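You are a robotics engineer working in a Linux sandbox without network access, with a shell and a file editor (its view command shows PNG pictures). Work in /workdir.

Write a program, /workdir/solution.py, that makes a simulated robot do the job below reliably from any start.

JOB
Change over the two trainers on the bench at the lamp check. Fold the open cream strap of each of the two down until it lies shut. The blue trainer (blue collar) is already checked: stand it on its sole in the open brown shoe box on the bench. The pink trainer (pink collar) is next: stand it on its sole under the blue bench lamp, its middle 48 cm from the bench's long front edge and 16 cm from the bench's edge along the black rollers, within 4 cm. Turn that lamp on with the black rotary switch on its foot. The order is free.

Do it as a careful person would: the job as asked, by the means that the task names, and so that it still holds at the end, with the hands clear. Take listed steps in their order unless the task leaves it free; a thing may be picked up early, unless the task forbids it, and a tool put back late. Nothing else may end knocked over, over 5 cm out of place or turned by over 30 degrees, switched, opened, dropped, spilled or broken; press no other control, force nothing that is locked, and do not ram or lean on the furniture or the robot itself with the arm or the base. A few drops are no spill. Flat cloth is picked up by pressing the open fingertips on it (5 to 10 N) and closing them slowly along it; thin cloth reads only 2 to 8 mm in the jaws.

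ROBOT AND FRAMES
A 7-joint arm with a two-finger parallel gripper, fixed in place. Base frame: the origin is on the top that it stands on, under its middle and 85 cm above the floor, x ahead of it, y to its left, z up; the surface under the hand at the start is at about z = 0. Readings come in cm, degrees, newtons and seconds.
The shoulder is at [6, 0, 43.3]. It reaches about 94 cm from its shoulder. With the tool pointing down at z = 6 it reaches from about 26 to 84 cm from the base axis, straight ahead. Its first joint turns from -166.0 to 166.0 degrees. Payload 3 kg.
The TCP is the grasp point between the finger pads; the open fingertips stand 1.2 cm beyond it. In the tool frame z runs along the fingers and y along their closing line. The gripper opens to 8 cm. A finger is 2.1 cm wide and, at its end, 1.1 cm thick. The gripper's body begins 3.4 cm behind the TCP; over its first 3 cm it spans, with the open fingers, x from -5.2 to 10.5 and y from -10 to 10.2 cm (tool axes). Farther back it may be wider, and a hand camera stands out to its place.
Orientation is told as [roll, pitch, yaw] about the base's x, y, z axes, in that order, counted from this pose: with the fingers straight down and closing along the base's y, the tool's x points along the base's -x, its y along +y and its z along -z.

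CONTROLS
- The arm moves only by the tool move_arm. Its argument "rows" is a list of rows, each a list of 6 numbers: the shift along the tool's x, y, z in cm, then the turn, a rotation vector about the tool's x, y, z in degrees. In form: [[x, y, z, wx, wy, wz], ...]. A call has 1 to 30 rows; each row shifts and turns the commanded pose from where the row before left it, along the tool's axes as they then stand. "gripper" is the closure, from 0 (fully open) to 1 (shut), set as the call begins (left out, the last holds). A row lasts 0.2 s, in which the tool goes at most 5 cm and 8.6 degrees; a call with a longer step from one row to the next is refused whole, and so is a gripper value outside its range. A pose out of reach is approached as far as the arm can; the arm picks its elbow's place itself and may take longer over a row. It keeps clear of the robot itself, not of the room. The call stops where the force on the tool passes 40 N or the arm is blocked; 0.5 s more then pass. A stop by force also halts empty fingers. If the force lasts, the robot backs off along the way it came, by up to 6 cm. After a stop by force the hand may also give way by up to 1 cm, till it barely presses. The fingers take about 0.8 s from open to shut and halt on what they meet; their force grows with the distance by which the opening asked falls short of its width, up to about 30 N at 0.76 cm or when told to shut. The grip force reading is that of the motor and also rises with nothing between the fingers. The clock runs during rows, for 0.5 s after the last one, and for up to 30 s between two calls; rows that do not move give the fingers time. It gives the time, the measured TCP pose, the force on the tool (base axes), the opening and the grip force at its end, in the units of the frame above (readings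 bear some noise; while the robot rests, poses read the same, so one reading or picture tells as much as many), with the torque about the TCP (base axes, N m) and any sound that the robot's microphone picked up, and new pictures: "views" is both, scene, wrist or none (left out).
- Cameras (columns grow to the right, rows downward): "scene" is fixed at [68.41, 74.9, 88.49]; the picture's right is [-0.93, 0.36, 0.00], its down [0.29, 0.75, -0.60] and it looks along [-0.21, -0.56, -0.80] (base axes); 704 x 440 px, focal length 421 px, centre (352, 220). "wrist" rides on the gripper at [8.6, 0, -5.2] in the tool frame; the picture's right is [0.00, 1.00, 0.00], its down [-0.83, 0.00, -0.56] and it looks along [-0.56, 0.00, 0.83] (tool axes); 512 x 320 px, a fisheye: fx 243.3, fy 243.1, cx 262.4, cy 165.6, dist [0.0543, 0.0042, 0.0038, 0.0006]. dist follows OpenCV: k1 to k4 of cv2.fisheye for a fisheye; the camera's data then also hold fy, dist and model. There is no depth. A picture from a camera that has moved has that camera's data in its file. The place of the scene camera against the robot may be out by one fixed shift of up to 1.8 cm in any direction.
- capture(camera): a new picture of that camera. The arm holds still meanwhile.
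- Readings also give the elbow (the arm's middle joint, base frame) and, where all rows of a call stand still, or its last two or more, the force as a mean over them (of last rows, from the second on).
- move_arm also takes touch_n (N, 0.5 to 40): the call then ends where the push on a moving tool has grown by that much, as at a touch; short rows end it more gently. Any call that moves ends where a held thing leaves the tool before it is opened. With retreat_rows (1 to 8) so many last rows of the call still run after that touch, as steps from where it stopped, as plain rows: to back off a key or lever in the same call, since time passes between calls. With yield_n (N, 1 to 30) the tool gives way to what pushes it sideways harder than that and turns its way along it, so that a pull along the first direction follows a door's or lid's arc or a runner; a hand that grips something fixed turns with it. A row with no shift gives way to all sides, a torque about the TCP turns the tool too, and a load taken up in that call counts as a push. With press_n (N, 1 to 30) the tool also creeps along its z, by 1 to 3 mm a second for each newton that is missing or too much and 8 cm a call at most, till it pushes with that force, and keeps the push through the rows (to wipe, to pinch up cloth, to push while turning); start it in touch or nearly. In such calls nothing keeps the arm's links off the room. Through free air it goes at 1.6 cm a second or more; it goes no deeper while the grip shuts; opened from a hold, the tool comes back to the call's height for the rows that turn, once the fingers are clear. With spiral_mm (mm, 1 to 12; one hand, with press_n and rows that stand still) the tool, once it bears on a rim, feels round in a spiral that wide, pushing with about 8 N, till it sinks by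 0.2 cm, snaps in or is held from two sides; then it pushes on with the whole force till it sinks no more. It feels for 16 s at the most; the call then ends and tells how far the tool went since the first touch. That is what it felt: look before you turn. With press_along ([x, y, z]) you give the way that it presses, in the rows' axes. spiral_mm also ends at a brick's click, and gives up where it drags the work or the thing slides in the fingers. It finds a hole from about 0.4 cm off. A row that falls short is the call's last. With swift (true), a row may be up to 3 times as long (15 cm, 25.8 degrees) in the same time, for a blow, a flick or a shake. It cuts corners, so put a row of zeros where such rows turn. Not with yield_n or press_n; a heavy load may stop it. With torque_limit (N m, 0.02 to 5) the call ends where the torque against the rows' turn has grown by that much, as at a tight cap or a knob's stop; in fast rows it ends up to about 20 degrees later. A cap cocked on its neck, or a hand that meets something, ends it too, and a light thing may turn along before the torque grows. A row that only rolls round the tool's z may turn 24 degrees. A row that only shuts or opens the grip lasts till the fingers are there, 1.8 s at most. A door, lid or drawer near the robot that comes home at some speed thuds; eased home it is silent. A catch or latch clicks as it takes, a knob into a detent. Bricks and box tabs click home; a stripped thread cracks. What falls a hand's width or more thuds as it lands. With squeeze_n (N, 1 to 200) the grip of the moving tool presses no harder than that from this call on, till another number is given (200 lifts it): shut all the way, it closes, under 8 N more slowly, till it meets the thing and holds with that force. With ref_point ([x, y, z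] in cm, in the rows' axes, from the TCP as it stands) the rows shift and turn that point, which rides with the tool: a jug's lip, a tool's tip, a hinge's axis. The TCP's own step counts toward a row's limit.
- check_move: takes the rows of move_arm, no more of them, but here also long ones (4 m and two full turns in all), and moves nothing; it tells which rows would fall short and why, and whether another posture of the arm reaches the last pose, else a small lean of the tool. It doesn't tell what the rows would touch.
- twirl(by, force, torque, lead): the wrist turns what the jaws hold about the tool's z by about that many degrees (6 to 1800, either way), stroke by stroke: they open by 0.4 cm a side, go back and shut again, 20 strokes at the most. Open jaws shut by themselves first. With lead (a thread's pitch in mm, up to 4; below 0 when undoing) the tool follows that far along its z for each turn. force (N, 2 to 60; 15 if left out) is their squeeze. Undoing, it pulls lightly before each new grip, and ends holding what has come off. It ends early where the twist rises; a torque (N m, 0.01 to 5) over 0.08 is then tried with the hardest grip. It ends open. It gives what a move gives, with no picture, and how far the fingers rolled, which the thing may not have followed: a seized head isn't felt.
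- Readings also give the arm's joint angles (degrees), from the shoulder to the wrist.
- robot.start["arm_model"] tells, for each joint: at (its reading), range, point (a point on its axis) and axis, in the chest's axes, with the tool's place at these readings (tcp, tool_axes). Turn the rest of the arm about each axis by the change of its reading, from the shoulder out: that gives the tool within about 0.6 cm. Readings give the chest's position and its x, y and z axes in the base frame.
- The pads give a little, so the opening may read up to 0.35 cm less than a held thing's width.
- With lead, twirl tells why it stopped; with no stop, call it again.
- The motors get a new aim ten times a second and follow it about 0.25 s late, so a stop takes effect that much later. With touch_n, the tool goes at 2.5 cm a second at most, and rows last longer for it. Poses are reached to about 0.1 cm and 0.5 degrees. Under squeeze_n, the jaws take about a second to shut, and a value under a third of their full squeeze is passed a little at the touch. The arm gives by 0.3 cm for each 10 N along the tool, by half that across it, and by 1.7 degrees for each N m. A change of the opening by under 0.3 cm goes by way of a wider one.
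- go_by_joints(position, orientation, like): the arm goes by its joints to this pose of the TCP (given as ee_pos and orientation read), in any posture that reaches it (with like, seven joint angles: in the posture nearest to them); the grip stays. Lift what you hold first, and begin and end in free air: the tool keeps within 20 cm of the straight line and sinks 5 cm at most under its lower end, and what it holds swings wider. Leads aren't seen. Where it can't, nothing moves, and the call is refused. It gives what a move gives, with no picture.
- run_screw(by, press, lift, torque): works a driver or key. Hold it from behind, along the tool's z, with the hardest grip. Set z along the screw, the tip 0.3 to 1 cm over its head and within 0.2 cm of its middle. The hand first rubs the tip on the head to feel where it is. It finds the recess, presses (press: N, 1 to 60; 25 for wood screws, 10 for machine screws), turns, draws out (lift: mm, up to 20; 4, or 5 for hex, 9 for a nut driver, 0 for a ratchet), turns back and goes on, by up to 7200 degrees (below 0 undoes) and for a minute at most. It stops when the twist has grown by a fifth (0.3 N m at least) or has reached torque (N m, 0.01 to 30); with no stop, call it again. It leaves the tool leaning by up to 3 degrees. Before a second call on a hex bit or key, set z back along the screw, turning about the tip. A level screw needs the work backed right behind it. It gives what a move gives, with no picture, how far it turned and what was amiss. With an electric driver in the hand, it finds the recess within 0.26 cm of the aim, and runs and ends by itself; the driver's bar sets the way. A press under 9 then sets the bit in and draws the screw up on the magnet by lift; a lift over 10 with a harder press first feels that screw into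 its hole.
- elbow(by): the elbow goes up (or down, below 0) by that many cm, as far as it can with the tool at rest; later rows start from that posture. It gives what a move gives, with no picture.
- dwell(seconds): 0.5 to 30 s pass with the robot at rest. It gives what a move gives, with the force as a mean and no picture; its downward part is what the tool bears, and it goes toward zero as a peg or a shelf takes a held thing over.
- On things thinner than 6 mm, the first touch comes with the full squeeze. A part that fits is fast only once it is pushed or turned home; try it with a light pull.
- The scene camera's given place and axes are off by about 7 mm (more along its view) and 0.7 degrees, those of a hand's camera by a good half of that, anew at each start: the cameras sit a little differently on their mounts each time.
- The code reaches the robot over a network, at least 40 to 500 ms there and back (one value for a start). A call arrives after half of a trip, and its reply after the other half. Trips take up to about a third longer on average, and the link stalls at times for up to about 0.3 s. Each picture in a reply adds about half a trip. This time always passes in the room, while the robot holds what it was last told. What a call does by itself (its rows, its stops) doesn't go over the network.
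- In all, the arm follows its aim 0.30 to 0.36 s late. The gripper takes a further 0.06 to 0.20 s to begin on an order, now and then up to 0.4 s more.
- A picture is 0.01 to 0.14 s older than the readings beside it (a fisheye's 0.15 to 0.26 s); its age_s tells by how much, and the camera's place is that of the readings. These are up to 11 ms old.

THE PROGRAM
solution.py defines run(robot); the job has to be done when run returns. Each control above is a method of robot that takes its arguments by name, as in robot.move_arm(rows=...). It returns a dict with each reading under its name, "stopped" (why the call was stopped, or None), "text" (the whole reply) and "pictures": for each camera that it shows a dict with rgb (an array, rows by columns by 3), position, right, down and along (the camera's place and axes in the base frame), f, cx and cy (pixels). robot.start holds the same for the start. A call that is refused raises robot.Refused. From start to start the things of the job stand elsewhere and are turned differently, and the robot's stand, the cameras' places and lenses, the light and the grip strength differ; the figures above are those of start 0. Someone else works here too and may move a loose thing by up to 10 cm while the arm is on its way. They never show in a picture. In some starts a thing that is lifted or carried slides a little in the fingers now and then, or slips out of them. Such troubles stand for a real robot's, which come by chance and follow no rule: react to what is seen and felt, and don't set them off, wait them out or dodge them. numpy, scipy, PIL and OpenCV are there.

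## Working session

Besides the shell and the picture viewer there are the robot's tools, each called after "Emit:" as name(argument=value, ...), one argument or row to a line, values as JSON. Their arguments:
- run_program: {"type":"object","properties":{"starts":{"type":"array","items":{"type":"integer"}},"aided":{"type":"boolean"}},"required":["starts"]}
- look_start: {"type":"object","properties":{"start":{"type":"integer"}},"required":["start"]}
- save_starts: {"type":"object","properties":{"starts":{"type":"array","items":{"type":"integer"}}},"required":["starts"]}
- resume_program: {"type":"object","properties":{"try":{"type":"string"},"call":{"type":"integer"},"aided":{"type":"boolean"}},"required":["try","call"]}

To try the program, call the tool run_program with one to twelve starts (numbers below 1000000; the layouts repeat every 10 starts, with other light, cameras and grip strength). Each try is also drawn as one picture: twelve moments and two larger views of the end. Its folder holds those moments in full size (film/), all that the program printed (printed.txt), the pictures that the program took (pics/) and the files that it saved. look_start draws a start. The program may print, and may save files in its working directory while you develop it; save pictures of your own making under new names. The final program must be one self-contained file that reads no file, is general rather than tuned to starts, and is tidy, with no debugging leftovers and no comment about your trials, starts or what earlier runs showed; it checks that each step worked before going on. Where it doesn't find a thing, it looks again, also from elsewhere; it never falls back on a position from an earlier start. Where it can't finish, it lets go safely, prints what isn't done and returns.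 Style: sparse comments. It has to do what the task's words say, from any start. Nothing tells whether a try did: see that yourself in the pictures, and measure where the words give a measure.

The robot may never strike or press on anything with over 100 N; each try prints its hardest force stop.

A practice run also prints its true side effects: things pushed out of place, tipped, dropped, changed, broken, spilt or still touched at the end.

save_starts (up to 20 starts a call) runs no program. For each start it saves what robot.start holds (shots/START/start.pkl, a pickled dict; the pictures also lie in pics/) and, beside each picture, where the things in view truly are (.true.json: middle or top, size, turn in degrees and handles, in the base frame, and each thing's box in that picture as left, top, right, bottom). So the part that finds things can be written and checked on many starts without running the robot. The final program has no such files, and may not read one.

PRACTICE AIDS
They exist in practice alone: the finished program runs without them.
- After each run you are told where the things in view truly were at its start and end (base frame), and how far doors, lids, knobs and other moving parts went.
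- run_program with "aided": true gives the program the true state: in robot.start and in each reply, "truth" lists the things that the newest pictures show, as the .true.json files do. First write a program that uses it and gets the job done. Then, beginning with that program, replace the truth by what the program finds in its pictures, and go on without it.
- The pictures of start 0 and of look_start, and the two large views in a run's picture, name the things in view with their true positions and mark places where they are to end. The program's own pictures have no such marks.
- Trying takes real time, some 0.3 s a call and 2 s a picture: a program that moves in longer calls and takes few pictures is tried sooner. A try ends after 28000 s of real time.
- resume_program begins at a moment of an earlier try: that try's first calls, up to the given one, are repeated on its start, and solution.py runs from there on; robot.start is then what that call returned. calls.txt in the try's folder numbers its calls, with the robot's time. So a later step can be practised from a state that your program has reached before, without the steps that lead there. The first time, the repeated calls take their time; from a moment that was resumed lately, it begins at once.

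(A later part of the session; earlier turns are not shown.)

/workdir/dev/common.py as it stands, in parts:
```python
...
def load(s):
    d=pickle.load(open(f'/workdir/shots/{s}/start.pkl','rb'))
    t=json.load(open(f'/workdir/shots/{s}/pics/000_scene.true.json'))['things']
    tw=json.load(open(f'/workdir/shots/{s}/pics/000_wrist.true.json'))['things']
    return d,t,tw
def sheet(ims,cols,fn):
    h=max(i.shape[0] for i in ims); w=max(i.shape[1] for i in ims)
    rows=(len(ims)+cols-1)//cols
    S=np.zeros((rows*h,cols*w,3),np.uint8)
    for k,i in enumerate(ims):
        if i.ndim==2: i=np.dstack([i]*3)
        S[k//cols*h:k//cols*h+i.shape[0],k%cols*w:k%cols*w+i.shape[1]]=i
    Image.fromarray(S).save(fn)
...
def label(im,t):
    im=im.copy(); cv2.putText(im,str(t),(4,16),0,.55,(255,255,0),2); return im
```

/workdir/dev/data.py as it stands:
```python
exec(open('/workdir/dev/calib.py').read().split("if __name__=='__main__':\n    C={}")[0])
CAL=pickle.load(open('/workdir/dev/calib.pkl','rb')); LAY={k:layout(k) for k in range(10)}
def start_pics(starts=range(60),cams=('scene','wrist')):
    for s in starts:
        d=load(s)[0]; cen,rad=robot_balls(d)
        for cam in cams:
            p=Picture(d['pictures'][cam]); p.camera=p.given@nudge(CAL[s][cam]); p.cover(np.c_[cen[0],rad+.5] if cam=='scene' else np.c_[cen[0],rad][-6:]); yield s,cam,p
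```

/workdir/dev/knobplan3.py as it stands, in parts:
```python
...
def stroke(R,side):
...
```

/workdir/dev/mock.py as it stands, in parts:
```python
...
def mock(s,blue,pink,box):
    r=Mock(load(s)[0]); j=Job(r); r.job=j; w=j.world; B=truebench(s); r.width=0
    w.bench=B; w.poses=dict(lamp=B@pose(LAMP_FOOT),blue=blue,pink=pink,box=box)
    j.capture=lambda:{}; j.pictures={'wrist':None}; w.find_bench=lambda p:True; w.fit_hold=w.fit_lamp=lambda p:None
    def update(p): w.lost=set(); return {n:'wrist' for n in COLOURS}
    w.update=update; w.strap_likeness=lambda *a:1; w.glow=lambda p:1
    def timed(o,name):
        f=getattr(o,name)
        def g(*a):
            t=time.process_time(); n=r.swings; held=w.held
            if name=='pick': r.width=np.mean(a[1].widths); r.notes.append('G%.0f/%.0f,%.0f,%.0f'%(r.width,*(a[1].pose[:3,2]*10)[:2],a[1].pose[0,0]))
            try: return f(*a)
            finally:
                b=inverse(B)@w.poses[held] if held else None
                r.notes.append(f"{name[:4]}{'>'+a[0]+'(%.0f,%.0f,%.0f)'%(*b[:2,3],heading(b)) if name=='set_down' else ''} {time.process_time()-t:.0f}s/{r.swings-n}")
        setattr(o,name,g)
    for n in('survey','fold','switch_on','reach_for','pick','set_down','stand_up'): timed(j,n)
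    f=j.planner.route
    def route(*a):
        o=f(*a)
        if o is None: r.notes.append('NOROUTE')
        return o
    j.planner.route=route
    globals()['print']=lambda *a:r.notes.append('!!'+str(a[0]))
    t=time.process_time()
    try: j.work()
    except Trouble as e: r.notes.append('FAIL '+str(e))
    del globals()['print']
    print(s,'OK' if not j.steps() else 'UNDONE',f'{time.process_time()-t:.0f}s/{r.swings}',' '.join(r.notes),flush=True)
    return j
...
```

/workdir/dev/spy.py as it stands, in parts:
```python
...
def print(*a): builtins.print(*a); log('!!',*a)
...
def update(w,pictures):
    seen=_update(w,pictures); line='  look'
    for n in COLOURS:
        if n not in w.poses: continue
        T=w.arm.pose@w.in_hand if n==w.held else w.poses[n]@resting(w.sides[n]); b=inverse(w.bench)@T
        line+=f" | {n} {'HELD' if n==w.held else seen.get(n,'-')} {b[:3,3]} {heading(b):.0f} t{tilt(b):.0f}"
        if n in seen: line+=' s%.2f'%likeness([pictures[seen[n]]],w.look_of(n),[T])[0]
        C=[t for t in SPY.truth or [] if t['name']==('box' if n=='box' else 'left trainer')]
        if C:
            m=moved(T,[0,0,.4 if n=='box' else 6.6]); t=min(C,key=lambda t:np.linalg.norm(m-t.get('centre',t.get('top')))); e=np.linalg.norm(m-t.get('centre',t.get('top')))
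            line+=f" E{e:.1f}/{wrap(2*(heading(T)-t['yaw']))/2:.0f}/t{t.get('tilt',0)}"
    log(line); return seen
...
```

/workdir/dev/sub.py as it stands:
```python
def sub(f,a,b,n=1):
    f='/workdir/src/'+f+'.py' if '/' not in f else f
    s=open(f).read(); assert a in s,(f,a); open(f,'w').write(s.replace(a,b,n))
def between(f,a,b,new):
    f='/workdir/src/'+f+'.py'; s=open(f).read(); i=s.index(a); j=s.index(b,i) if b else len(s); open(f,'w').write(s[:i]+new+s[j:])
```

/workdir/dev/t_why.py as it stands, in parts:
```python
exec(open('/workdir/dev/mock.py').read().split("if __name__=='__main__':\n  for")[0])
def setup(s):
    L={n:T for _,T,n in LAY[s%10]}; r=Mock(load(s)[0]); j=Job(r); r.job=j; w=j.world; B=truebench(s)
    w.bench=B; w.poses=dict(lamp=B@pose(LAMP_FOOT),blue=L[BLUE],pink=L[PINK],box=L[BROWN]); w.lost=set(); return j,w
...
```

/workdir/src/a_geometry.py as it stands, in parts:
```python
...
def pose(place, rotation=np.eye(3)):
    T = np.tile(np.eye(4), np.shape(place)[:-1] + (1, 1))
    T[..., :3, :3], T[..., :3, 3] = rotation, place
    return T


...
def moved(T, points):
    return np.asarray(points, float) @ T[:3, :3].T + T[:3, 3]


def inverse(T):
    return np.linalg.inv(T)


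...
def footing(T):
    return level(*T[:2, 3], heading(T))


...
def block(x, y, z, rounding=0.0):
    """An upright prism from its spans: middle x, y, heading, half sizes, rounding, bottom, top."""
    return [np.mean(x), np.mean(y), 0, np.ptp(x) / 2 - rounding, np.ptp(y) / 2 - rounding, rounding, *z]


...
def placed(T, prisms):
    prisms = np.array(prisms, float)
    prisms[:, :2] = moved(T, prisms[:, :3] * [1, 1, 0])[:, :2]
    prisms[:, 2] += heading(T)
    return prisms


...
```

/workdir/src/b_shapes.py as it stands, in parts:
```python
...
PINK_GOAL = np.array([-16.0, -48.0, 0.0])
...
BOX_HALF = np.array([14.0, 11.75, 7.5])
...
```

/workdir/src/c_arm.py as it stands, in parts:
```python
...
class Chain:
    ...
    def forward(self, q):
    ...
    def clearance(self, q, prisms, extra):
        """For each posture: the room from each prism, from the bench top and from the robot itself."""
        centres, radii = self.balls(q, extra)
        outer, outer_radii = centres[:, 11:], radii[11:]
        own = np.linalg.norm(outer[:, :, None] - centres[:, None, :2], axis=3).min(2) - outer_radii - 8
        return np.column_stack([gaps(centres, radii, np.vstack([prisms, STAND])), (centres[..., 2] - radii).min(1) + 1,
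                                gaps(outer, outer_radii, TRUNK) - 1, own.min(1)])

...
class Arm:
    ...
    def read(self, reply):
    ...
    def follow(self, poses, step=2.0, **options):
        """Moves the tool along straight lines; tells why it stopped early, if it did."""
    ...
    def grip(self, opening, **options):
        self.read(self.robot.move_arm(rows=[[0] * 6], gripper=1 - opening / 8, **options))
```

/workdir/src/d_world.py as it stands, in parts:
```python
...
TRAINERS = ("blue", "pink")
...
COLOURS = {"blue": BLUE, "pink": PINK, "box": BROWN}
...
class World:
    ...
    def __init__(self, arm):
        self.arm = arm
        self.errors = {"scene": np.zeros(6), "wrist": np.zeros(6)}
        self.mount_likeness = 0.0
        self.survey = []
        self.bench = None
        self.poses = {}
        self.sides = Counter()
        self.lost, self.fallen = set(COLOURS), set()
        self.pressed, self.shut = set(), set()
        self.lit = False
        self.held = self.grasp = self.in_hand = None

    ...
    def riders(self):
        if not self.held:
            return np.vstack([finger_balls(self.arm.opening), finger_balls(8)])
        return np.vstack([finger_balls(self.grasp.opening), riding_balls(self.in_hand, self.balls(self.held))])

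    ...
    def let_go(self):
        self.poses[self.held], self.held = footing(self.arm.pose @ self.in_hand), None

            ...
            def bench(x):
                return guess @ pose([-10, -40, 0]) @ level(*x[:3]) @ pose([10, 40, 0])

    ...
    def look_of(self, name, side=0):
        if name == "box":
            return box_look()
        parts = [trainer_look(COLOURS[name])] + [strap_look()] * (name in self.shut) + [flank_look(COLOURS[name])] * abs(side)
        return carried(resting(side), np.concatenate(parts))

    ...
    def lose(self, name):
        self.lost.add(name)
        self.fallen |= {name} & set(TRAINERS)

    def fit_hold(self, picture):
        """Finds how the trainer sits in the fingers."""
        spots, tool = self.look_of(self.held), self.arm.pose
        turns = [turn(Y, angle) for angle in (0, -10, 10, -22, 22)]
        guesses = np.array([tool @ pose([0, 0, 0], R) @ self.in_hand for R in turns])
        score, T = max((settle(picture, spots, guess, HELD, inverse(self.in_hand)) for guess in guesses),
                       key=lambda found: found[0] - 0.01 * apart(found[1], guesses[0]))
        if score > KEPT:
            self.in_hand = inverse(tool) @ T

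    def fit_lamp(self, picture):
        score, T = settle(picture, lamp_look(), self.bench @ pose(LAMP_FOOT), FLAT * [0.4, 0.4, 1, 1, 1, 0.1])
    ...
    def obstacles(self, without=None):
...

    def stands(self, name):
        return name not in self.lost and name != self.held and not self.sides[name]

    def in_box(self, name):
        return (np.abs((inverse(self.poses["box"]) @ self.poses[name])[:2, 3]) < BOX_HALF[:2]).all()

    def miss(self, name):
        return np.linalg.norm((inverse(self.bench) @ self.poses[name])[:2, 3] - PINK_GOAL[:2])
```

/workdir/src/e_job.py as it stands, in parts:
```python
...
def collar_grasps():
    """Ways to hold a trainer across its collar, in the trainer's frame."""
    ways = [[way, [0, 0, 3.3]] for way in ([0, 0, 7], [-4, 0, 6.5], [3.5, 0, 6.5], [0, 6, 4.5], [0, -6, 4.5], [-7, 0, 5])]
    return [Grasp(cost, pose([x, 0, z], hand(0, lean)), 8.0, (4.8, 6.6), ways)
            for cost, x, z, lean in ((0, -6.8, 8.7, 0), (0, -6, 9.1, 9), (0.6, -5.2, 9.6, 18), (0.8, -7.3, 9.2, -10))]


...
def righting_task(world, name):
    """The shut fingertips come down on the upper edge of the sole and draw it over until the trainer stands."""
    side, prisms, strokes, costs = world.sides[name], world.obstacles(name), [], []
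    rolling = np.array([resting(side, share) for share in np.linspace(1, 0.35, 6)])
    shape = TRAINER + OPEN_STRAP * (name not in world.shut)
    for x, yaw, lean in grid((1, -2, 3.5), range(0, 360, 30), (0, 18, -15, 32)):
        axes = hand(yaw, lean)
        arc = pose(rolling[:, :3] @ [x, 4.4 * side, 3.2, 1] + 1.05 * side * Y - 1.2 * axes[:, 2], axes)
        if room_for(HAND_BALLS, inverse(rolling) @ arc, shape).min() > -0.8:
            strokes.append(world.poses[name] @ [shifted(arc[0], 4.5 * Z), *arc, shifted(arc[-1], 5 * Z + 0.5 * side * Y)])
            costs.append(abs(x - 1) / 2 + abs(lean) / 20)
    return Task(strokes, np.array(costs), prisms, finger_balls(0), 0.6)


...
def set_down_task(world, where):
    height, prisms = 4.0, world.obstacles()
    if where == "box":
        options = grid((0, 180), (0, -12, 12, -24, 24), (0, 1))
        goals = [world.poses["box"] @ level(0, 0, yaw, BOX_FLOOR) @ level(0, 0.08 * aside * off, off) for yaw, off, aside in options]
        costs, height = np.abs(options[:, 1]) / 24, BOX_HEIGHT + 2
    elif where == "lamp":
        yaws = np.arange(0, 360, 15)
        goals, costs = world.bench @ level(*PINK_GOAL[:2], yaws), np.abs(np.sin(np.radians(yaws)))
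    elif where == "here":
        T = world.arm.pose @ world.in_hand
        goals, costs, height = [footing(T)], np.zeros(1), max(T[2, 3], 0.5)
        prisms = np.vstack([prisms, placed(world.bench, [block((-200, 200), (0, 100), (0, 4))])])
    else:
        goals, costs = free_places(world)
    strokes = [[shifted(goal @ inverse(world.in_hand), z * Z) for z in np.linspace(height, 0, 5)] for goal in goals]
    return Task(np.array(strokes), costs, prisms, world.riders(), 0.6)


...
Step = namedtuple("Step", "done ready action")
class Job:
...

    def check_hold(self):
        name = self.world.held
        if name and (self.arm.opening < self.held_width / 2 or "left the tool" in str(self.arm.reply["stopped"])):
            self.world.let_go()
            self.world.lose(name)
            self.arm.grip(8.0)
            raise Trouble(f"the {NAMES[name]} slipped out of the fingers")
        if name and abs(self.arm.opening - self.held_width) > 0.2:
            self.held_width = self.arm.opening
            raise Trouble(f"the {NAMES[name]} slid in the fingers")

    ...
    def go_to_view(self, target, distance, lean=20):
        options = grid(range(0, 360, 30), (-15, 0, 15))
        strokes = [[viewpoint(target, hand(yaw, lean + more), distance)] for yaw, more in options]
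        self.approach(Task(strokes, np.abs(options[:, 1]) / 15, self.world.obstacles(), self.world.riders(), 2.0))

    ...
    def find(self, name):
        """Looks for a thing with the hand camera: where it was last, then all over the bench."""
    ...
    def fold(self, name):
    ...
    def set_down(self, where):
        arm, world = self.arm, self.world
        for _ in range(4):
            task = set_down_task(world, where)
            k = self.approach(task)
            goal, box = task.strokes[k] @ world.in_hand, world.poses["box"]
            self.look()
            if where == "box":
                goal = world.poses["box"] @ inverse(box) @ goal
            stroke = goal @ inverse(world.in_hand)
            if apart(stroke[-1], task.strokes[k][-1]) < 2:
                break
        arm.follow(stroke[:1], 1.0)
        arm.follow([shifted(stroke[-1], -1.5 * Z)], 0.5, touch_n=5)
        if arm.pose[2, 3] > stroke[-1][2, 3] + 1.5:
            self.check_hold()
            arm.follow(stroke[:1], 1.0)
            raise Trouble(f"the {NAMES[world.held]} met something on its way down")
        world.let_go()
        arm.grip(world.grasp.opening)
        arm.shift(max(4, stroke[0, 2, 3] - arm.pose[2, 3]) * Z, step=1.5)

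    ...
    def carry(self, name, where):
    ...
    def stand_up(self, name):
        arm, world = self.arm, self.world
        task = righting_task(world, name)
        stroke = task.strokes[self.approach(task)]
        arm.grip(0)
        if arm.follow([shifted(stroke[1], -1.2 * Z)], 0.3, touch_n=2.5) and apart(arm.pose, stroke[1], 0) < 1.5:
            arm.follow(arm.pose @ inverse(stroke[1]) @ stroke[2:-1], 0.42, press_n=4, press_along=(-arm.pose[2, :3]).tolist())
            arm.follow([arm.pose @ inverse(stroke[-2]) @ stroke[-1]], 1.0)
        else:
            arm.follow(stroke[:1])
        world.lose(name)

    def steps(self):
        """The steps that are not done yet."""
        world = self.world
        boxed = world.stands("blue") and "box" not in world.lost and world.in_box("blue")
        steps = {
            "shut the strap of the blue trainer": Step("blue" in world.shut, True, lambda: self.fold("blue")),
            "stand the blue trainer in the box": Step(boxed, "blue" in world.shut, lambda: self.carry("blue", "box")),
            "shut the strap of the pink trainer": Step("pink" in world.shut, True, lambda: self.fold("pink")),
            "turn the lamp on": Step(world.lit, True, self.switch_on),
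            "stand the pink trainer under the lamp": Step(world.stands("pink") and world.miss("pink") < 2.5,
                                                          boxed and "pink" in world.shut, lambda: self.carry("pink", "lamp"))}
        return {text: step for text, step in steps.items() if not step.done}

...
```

View /workdir/viz/a.png

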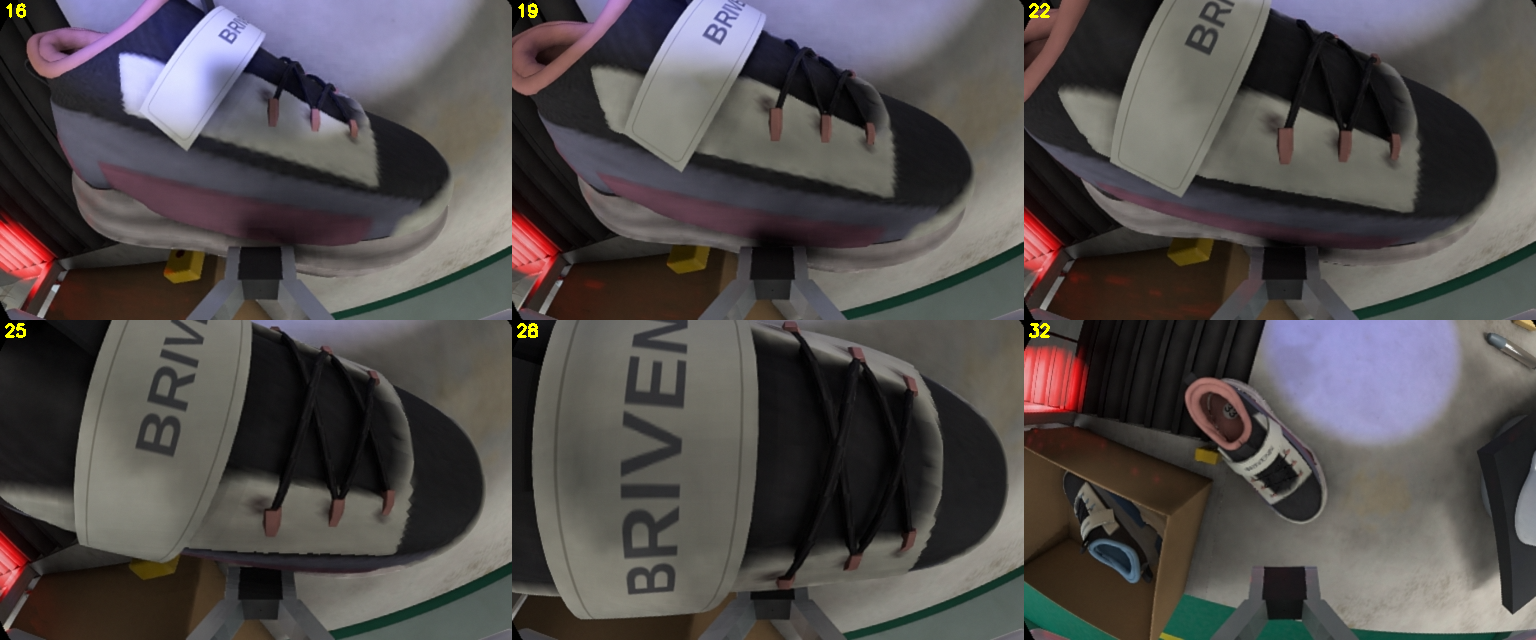

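```bash
cd /workdir; python - <<'E'
exec(open('dev/sub.py').read())
sub('e_job','[x, 4.4 * side, 3.2, 1] + 1.05 * side * Y','[x, 4.4 * side, 1.5, 1] - 0.7 * side * Y')
sub('e_job','''            arm.follow(arm.pose @ inverse(stroke[1]) @ stroke[2:-1], 0.42, press_n=4, press_along=(-arm.pose[2, :3]).tolist())
''','''            arc = arm.pose @ inverse(stroke[1]) @ stroke[[1] * 5 + [2, 3, 4, 5, 6]]
            arm.follow(arc, 0.3, press_n=4.5, press_along=(-arm.pose[2, :3]).tolist())
''')
sub('e_job','''        T = world.arm.pose @ world.in_hand
        goals, costs, height = [footing(T)], np.zeros(1), max(T[2, 3], 0.5)
        prisms = np.vstack([prisms, placed(world.bench, [block((-200, 200), (0, 100), (0, 4))])])
''','''        goals, costs, height = [world.poses[world.held]], np.zeros(1), 1.5
        prisms = np.vstack([prisms, placed(world.bench, [block((-200, 200), (4, 100), (0, 4))])])
''')
sub('d_world','''            self.in_hand = inverse(tool) @ T
''','''            self.in_hand = inverse(tool) @ T
        self.poses[self.held] = footing(tool @ self.in_hand)
''')
sub('d_world','self.lost, self.fallen = set(COLOURS), set()','self.lost, self.fallen, self.dropped = set(COLOURS), set(), set()')
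between('d_world','    def stands(',None,'''    def stands(self, name):
        return name not in self.lost and name != self.held and not self.sides[name]

    def in_place(self, name):
        if name == "blue":
            return "box" not in self.lost and (np.abs((inverse(self.poses["box"]) @ self.poses[name])[:2, 3]) < BOX_HALF[:2]).all()
        return np.linalg.norm((inverse(self.bench) @ self.poses[name])[:2, 3] - PINK_GOAL[:2]) < 2.5


''')
sub('e_job','''            self.world.lose(name)
            self.arm.grip(8.0)''','''            self.world.lose(name)
            self.world.dropped.add(name)
            self.arm.grip(8.0)''')
sub('e_job','''        world.let_go()
        arm.grip(world.grasp''','''        if arm.opening > self.held_width / 2:
            world.dropped.discard(world.held)
        world.let_go()
        arm.grip(world.grasp''')
sub('e_job','''        if arm.pose[2, 3] > stroke[-1][2, 3] + 1.5:
            self.check_hold()
''','''        self.check_hold(1.0)
        if arm.pose[2, 3] > stroke[-1][2, 3] + 1.5:
''')
sub('e_job','''        if arm.opening > self.held_width / 2:
            world.dropped.discard(world.held)
''','''        world.dropped.discard(world.held)
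''')
sub('e_job','def check_hold(self):','def check_hold(self, play=0.2):')
sub('e_job','self.held_width) > 0.2:','self.held_width) > play:')
sub('e_job','''        if where == "box":
            self.find("box")
            plans''','''        if where != "aside" and self.world.in_place(name):
            plans = [("here", every)]
        elif where == "box":
            self.find("box")
            plans''')
sub('e_job','([0, 0, 7], [-4, 0, 6.5], [3.5, 0, 6.5], [0, 6, 4.5], [0, -6, 4.5], [-7, 0, 5])]','([0, 0, 7], [-4, 0, 6.5], [3.5, 0, 6.5], [0, 6, 4.5], [0, -6, 4.5], [-7, 0, 5], [0, 0, 13])]')
between('e_job','        boxed = world.stands','        return {text: step for','''        stood = {name for name in TRAINERS if world.stands(name) and world.in_place(name)}
        steps = {
            "shut the strap of the blue trainer": Step("blue" in world.shut, True, lambda: self.fold("blue")),
            "stand the blue trainer in the box": Step("blue" in stood - world.dropped, "blue" in world.shut,
                                                      lambda: self.carry("blue", "box")),
            "shut the strap of the pink trainer": Step("pink" in world.shut, True, lambda: self.fold("pink")),
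            "turn the lamp on": Step(world.lit, True, self.switch_on),
            "stand the pink trainer under the lamp": Step("pink" in stood - world.dropped, "blue" in stood and "pink" in world.shut,
                                                          lambda: self.carry("pink", "lamp"))}
''')
sub('/workdir/dev/mock.py','w.fit_hold=w.fit_lamp=lambda p:None','w.fit_lamp=lambda p:None; w.fit_hold=lambda p:w.poses.update({w.held:footing(j.arm.pose@w.in_hand)})')
sub('/workdir/dev/spy.py',"w.look_of(n),[T])[0]","w.look_of(n,w.sides[n]),[w.poses[n]])[0]")
E
dev/build dev/spy.py; export OMP_NUM_THREADS=1; (python dev/mock.py r 101 102 103 104 > /tmp/m1 2>&1 & python dev/mock.py r 105 106 107 108 > /tmp/m2 2>&1; wait); cat /tmp/m1 /tmp/m2 | cut -c1-900
```

```text
[ -7. -47. 283.] [-15. -18. 332.] [ 19. -12. 175.] 41 OK 39s/44 surv 1s/1 fold 9s/4 reac 3s/3 G6/0,0,1 pick 0s/0 set_>box(19,-12,-5) 1s/7 fold 4s/5 swit 4s/8 reac 10s/3 G6/2,-0,1 pick 0s/0 set_>lamp(-16,-48,-120) 1s/2
[-21. -42. 297.] [-19. -12. 167.] [ 19. -11. 179.] 42 OK 33s/52 surv 0s/1 fold 4s/7 reac 3s/5 G6/3,-0,1 pick 0s/0 set_>box(19,-11,-1) 1s/4 fold 4s/3 swit 4s/7 reac 8s/4 G6/2,-0,1 pick 0s/0 set_>lamp(-16,-48,-135) 1s/4
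[-16. -44. 266.] [-17.  -8. 111.] [ 13. -13.  10.] 43 UNDONE 18s/0 NOROUTE NOROUTE NOROUTE surv 18s/0 FAIL the arm found no clear way
[ -9. -39.  78.] [-22. -16. 271.] [ 18. -12. 116.] 44 OK 30s/43 surv 0s/1 fold 1s/1 reac 2s/5 G6/-2,0,1 pick 0s/0 set_>box(18,-12,-64) 1s/5 fold 2s/6 swit 5s/9 reac 11s/2 G6/3,-0,1 pick 0s/0 set_>lamp(-16,-48,-135) 0s/1
[-13. -37. 265.] [-14. -10. 137.] [ 15. -13. 130.] 45 OK 53s/58 NOROUTE NOROUTE surv 19s/8 fold 4s/2 reac 4s/3 G6/2,-0,1 pick 0s/0 set_>box(15,-13,-50) 1s/4 fold 4s/4 swit 4s/9 reac 9s/4 G2/2,3,0 pick 0s/0 set_>lamp(-16,-48,-150) 1s/9
[-15. -39.  16.] [-20. -16.  33.] [ 13. -15. 126.] 46 OK 60s/58 NOROUTE surv 6s/4 reac 14s/6 G6/-2,0,1 pick 0s/0 set_>aside(-14,-30,30) 1s/1 fold 19s/11 fold 3s/2 reac 4s/3 G6/-2,0,1 pick 0s/0 set_>box(13,-15,-54) 1s/5 fold 5s/4 swit 4s/7 reac 9s/4 G6/2,-0,1 pick 0s/0 set_>lamp(-16,-48,-105) 1s/3
[ -9. -50.  80.] [-23. -20. 257.] [ 19. -13.  57.] 47 OK 72s/64 NOROUTE NOROUTE surv 18s/5 NOROUTE NOROUTE reac 7s/3 G2/-5,0,1 pick 0s/0 NOROUTE set_>aside(-10,-34,120) 2s/1 fold 12s/9 fold 1s/1 reac 1s/0 reac 8s/4 G6/0,0,1 pick 0s/0 set_>aside(-10,-30,120) 1s/1 reac 1s/0 reac 5s/5 G2/0,0,1 pick 0s/0 set_>box(18,-12,-147) 1s/7 fold 3s/2 swit 4s/10 reac 8s/2 G6/2,-0,1 pick 0s/0 set_>lamp(-16,-48,-135) 1s/2
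[-13. -43. 200.] [-17. -20. 360.] [ 13. -13.  40.] 48 OK 52s/60 surv 2s/3 reac 5s/1 G6/0,0,1 pick 0s/0 set_>aside(-10,-38,150) 0s/2 fold 9s/5 fold 1s/1 reac 1s/0 reac 8s/4 G6/0,0,1 pick 0s/0 set_>aside(-10,-38,150) 1s/1 reac 1s/0 reac 5s/4 G2/0,0,1 pick 0s/0 set_>box(13,-13,40) 1s/7 fold 3s/4 swit 4s/9 reac 8s/3 G6/2,-0,1 pick 0s/0 set_>lamp(-16,-48,-120) 1s/3
```

```bash
cd /workdir; cat > dev/t_surv.py <<'E'
exec(open('/workdir/dev/t_why.py').read().split("if __name__=='__main__':\n  for s in(1")[0])
for s in map(int,sys.argv[1:]):
    j,w=setup(s); ch=j.arm.chain; c=ch.clearance(j.arm.q[None],w.obstacles(),w.riders())[0]; n=[0]; f=j.planner.route
    def route(*a): n[0]+=1; return f(*a)
    j.planner.route=route; t=time.process_time()
    try: j.go_to_view(moved(w.bench,[-2,-24,0]),42,15); r='ok'
    except NoWay: r='NOWAY'
    print(s,r,'routes',n[0],'swings',j.robot.swings,'%.0fs'%(time.process_time()-t),'start room %.1f'%c.min(),'prism',c.argmin(),'tcp',moved(inverse(w.bench),load(s)[0]['ee_pos']),'q',np.array(load(s)[0]['joint angles']).round(),flush=True)
E
export OMP_NUM_THREADS=1; (python dev/t_surv.py $(seq 0 29) > /tmp/m1 2>&1 & python dev/t_surv.py $(seq 30 59) > /tmp/m2 2>&1; wait); cat /tmp/m1 /tmp/m2 | sort -k1.1 -n | awk '{print $1%10, $0}' | sort -n -s -k1,1 | cut -c3-150
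```

```text
0 ok routes 1 swings 2 1s start room 0.3 prism 14 tcp [ -4.03 -56.56  33.26] q [-19.   0.  -1. 134.   0.  46. -19.]
10 ok routes 1 swings 3 3s start room 13.1 prism 26 tcp [-18.49 -12.78  27.71] q [ 36.  -5.   4. 151.   1.  34.  39.]
20 ok routes 3 swings 6 16s start room 6.1 prism 13 tcp [  4.29 -66.34  33.35] q [-25.  18.  -0. 110.   0.  52. -25.]
30 NOWAY routes 3 swings 0 17s start room -0.2 prism 13 tcp [-21.14 -68.05  31.22] q [-43. -12.  -0. 152.   0.  40. -43.]
40 ok routes 1 swings 4 2s start room 12.7 prism 32 tcp [-28.23  -1.3   29.86] q [ 56.  -4.   3. 146.   0.  39.  59.]
50 ok routes 1 swings 4 2s start room 5.2 prism 2 tcp [ -2.77 -28.2   26.2 ] q [ 13.   8.   1. 137.  -0.  35.  14.]
1 ok routes 1 swings 2 1s start room -1.4 prism 32 tcp [-23.95 -41.8   31.5 ] q [  7. -51.  50. 169.  45.  58.  17.]
11 ok routes 1 swings 1 0s start room 10.0 prism 14 tcp [-18.16 -30.05  35.75] q [ 66. -24.   1. 155.   1.  49.  66.]
21 ok routes 3 swings 5 17s start room 2.3 prism 13 tcp [  2.73 -69.73  27.09] q [ 17.  23.   4. 112.  -2.  45.  22.]
31 ok routes 3 swings 7 14s start room 1.7 prism 13 tcp [-24.34 -64.18  33.43] q [  9. -27.   2. 161.   1.  45.  10.]
41 ok routes 1 swings 1 0s start room 9.4 prism 32 tcp [-18.56  -7.23  36.08] q [ 82.  -2.   9. 132.   0.  50.  92.]
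51 ok routes 1 swings 1 0s start room 6.3 prism 14 tcp [-17.22 -33.84  30.87] q [ 59. -18.   2. 159.   1.  40.  60.]
2 ok routes 3 swings 4 16s start room 3.0 prism 2 tcp [  7.51 -56.96  30.73] q [ 34.  20.  -0. 110.   0.  50.  33.]
12 ok routes 1 swings 1 0s start room 8.1 prism 32 tcp [-11.26  -8.82  27.89] q [ 86.  12.  -0. 127.   0.  41.  85.]
22 ok routes 1 swings 1 0s start room 6.3 prism 32 tcp [-24.36 -17.7   35.97] q [ 72. -22.  15. 152.   8.  49.  82.]
32 ok routes 1 swings 2 1s start room 2.0 prism 14 tcp [-24.05 -43.11  32.52] q [ 17. -45.  36. 170.  31.  54.  24.]
42 ok routes 1 swings 1 0s start room 2.6 prism 14 tcp [ -4.54 -36.08  31.94] q [ 54.   0.   1. 137.   0.  43.  54.]
52 ok routes 2 swings 5 4s start room 6.5 prism 13 tcp [  2.62 -69.92  35.88] q [ 21.  16.  -1. 109.   0.  56.  20.]
3 ok routes 1 swings 3 2s start room 11.0 prism 14 tcp [-15.72 -24.75  36.12] q [ 22. -22.   1. 153.   0.  49.  23.]
13 ok routes 1 swings 3 1s start room 1.9 prism 14 tcp [ -1.56 -38.21  30.09] q [  1.   3.   1. 136.  -0.  41.   2.]
23 ok routes 1 swings 3 1s start room 1.3 prism 14 tcp [ -1.67 -44.23  34.77] q [ -4.  -2.  -0. 134.   0.  48.  -5.]
33 ok routes 1 swings 3 1s start room 2.8 prism 14 tcp [ -1.79 -45.56  29.81] q [ 77.  69. -94. 130.  72.  80. -52.]
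43 NOWAY routes 3 swings 0 15s start room 3.8 prism 13 tcp [-25.1  -63.63  33.73] q [-42. -26.  -0. 160.  -0.  46. -42.]
53 ok routes 1 swings 3 0s start room 17.3 prism 2 tcp [-10.18 -10.07  31.48] q [ 36.   3.   0. 134.   0.  43.  36.]
4 ok routes 1 swings 1 0s start room 5.2 prism 3 tcp [ -4.12 -15.87  25.88] q [-58.   7.  37. 140.  -8.  34. -15.]
14 ok routes 1 swings 3 1s start room -0.1 prism 14 tcp [  1.66 -54.19  28.59] q [-65.   9.  -1. 130.   0.  40. -65.]
24 ok routes 1 swings 4 1s start room 3.5 prism 14 tcp [ -0.59 -60.51  36.53] q [-72.   2.  -1. 126.   0.  52. -72.]
34 ok routes 2 swings 4 4s start room 0.2 prism 13 tcp [ -2.2  -64.57  31.44] q [-77.   8.  -0. 127.   0.  45. -77.]
44 ok routes 1 swings 1 0s start room 2.5 prism 2 tcp [ -3.08 -31.45  35.65] q [-39. -10.  -1. 142.  -0.  48. -39.]
54 ok routes 2 swings 3 3s start room 3.2 prism 2 tcp [  2.63 -49.77  35.5 ] q [-60.   2.  -0. 128.   0.  50. -60.]
5 ok routes 1 swings 1 0s start room 10.5 prism 14 tcp [-18.18 -29.    29.46] q [ 67. -15.   1. 158.   1.  37.  68.]
15 ok routes 1 swings 2 1s start room -1.2 prism 32 tcp [-23.92 -40.66  34.36] q [ 10. -54.  47. 167.  41.  64.  20.]
25 ok routes 1 swings 1 2s start room 1.0 prism 14 tcp [ -2.79 -43.5   23.58] q [109.  25. -61. 135.  36.  38.  20.]
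35 ok routes 1 swings 1 0s start room 7.9 prism 14 tcp [-10.07 -28.99  30.48] q [ 62.  -4.   2. 144.   0.  40.  64.]
45 ok routes 3 swings 7 12s start room 1.6 prism 14 tcp [-23.76 -63.37  28.46] q [ 10. -19.   2. 164.   1.  35.  11.]
55 ok routes 1 swings 4 1s start room 0.4 prism 13 tcp [ -6.7  -63.53  34.71] q [ 21.  -1.   1. 133.   0.  48.  22.]
6 ok routes 1 swings 1 0s start room 9.9 prism 14 tcp [-16.95 -29.19  27.98] q [ 65. -11.   3. 157.   1.  34.  67.]
16 ok routes 2 swings 7 4s start room 2.1 prism 14 tcp [  6.48 -60.49  26.7 ] q [ 30.  24.  -0. 112.   0.  45.  30.]
26 ok routes 1 swings 1 0s start room 8.6 prism 32 tcp [-17.6   -7.06  33.49] q [ 91.   2.  -0. 132.   0.  46.  91.]
36 ok routes 1 swings 2 1s start room -1.2 prism 32 tcp [-24.   -42.41  30.65] q [  6. -50.  52. 170.  46.  57.  16.]
46 ok routes 3 swings 4 16s start room 1.6 prism 13 tcp [  0.79 -73.39  30.24] q [ 15.  20.   2. 112.  -1.  48.  17.]
56 ok routes 1 swings 1 0s start room 5.8 prism 32 tcp [-19.73  -6.36  26.87] q [111.   8. -17. 136.   4.  37.  91.]
7 ok routes 1 swings 1 0s start room 1.1 prism 14 tcp [ -9.14 -36.73  30.09] q [ 52.  -5.   3. 146.   0.  39.  54.]
17 ok routes 1 swings 1 0s start room 10.4 prism 32 tcp [-11.86 -18.4   28.45] q [ 75.   3.   2. 139.  -0.  38.  77.]
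27 ok routes 1 swings 1 0s start room -0.0 prism 14 tcp [ -3.25 -53.8   36.01] q [ 34.  -2.   0. 132.   0.  50.  34.]
37 ok routes 1 swings 1 0s start room 11.0 prism 32 tcp [-19.55 -16.97  30.3 ] q [ 76.  -8.   8. 149.   2.  39.  83.]
47 ok routes 3 swings 5 13s start room 3.4 prism 2 tcp [  7.36 -57.52  32.68] q [ 33.  19.   0. 109.   0.  52.  33.]
57 ok routes 3 swings 5 10s start room 2.4 prism 14 tcp [-24.85 -64.86  25.76] q [  8. -14.   1. 165.   0.  29.   9.]
8 ok routes 1 swings 2 2s start room -0.0 prism 32 tcp [-35.21 -11.64  29.42] q [ 55. -17.  47. 155.  20.  39.  85.]
18 ok routes 1 swings 1 0s start room 8.2 prism 32 tcp [-19.21  -8.51  31.32] q [ 88.   6.  -0. 130.   0.  44.  87.]
28 ok routes 1 swings 1 0s start room 12.0 prism 14 tcp [-21.3  -29.53  34.71] q [ 65. -19.   2. 153.   1.  46.  66.]
38 ok routes 3 swings 4 15s start room 2.6 prism 13 tcp [ -3.53 -72.19  36.22] q [ 18.  15.  -0. 109.   0.  56.  18.]
48 ok routes 1 swings 2 1s start room 1.7 prism 14 tcp [-21.48 -41.39  31.13] q [ 48. -20.   2. 160.   1.  40.  49.]
58 ok routes 1 swings 1 0s start room 10.9 prism 32 tcp [-24.4  -16.69  32.22] q [ 75. -10.   9. 147.   2.  42.  82.]
9 ok routes 2 swings 5 6s start room 7.5 prism 14 tcp [  5.45 -63.5   34.61] q [ 26.  17.   1. 109.  -0.  54.  27.]
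19 ok routes 1 swings 1 0s start room 10.1 prism 32 tcp [-11.54 -17.08  27.77] q [ 77.   5.   1. 137.  -0.  37.  78.]
29 ok routes 1 swings 1 0s start room 12.9 prism 14 tcp [-20.   -27.75  35.42] q [ 70. -25.   2. 157.   1.  48.  71.]
39 ok routes 3 swings 5 16s start room 2.5 prism 14 tcp [  7.62 -56.47  27.78] q [ 33.  23.   1. 111.  -0.  46.  34.]
49 ok routes 1 swings 2 1s start room 1.6 prism 2 tcp [ -2.15 -48.43  36.58] q [ 40.  -1.   1. 130.   0.  51.  40.]
59 ok routes 3 swings 5 12s start room 0.8 prism 13 tcp [  0.87 -73.27  25.85] q [ 18.  24.  -1. 113.   1.  43.  16.]
```

```bash
cd /workdir; python - <<'E'
exec(open('/workdir/dev/data.py').read())
sheet([label(load(s)[0]['pictures']['scene']['rgb'].copy(),s) for s in (30,43,21,39)],2,'/workdir/viz/a.png')
E
cat > /tmp/t.py <<'E'
exec(open('/workdir/dev/t_why.py').read().split("if __name__=='__main__':\n  for s in(1")[0])
for s in (21,31,39,57):
    j,w=setup(s); f=j.travel
    def travel(c):
        for q in [j.arm.q]+c:
            t,R=j.arm.chain.forward(q[None])[:2]; print('  ',s,q.round(),moved(inverse(w.bench),t[0]).round(),(w.bench[:3,:3].T@R[0][:,2]).round(1))
        return f(c)
    j.travel=travel; j.go_to_view(moved(w.bench,[-2,-24,0]),42,15)
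E
python /tmp/t.py
```

```text
   21 [ 17.  23.   4. 112.  -2.  45.  22.] [  3. -70.  27.] [-0.  0. -1.]
   21 [ 18.  12.   6. 113.  -2.  55.  16.] [  2. -66.  36.] [-0. -0. -1.]
   21 [ 18.   2.   7. 112.   1.  66.  35.] [  0. -63.  46.] [ 0.  0. -1.]
   21 [ 18. -13.  12. 124.   6.  69.  31.] [ -6. -55.  49.] [ 0.  0. -1.]
   21 [ 35. -12.  26. 127.   4.  58.   4.] [ -4. -29.  46.] [ 0.1  0.  -1. ]
   21 [ 45.  -4.  23. 138.   2.  46.   6.] [ -9. -26.  34.] [ 0.  0. -1.]
   31 [  9. -27.   2. 161.   1.  45.  10.] [-24. -64.  33.] [ 0.  0. -1.]
   31 [  4. -30.  -1. 161.  -3.  48. -12.] [-28. -68.  35.] [-0. -0. -1.]
   31 [  5. -41.  -2. 150.  -3.  69. -11.] [-29. -68.  47.] [ 0. -0. -1.]
   31 [  6. -44.  -1. 148.  -1.  76.   6.] [-29. -65.  50.] [ 0.  0. -1.]
   31 [ 27. -62.  12. 156.  11.  85.  11.] [-29. -44.  49.] [ 0.  0. -1.]
   31 [ 63.  -6.  22. 129.   3.  56.  73.] [-15. -11.  40.] [ 0.  0. -1.]
   31 [ 71.   3.   3. 129.  -0.  47.  74.] [ -7. -19.  34.] [ 0.  0. -1.]
   39 [ 33.  23.   1. 111.  -0.  46.  34.] [  8. -56.  28.] [-0.  0. -1.]
   39 [ 32.  17.   2. 109.  -1.  54.  28.] [  7. -56.  34.] [-0.  0. -1.]
   39 [ 31.  -1.   2. 113.   1.  68.  16.] [  1. -56.  47.] [-0.  0. -1.]
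   39 [ 39.  -8.   2. 122.  -3.  68.  16.] [ -3. -48.  47.] [-0. -0. -1.]
   39 [ 52.  -2.  15. 128.   1.  54.  31.] [ -5. -25.  39.] [-0.  0. -1.]
   39 [ 54.  -2.  18. 136.   1.  46.  41.] [ -9. -22.  34.] [-0.  0. -1.]
   57 [  8. -14.   1. 165.   0.  29.   9.] [-25. -65.  26.] [-0.  0. -1.]
   57 [  5. -16.  -2. 165.  -1.  31.   4.] [-27. -67.  26.] [-0.  0. -1.]
   57 [  6. -28.  -7. 165.  -6.  42. -17.] [-30. -68.  32.] [-0. -0. -1.]
   57 [ 44. -68.  -7. 166.  -5.  82. -23.] [-32. -47.  45.] [-0.  0. -1.]
   57 [ 47. -49.  15. 153.  11.  76. -11.] [-25. -34.  48.] [-0. -0. -1.]
   57 [ 63.  -4.   4. 138.   0.  46.   7.] [ -9. -26.  34.] [-0.  0. -1.]
```

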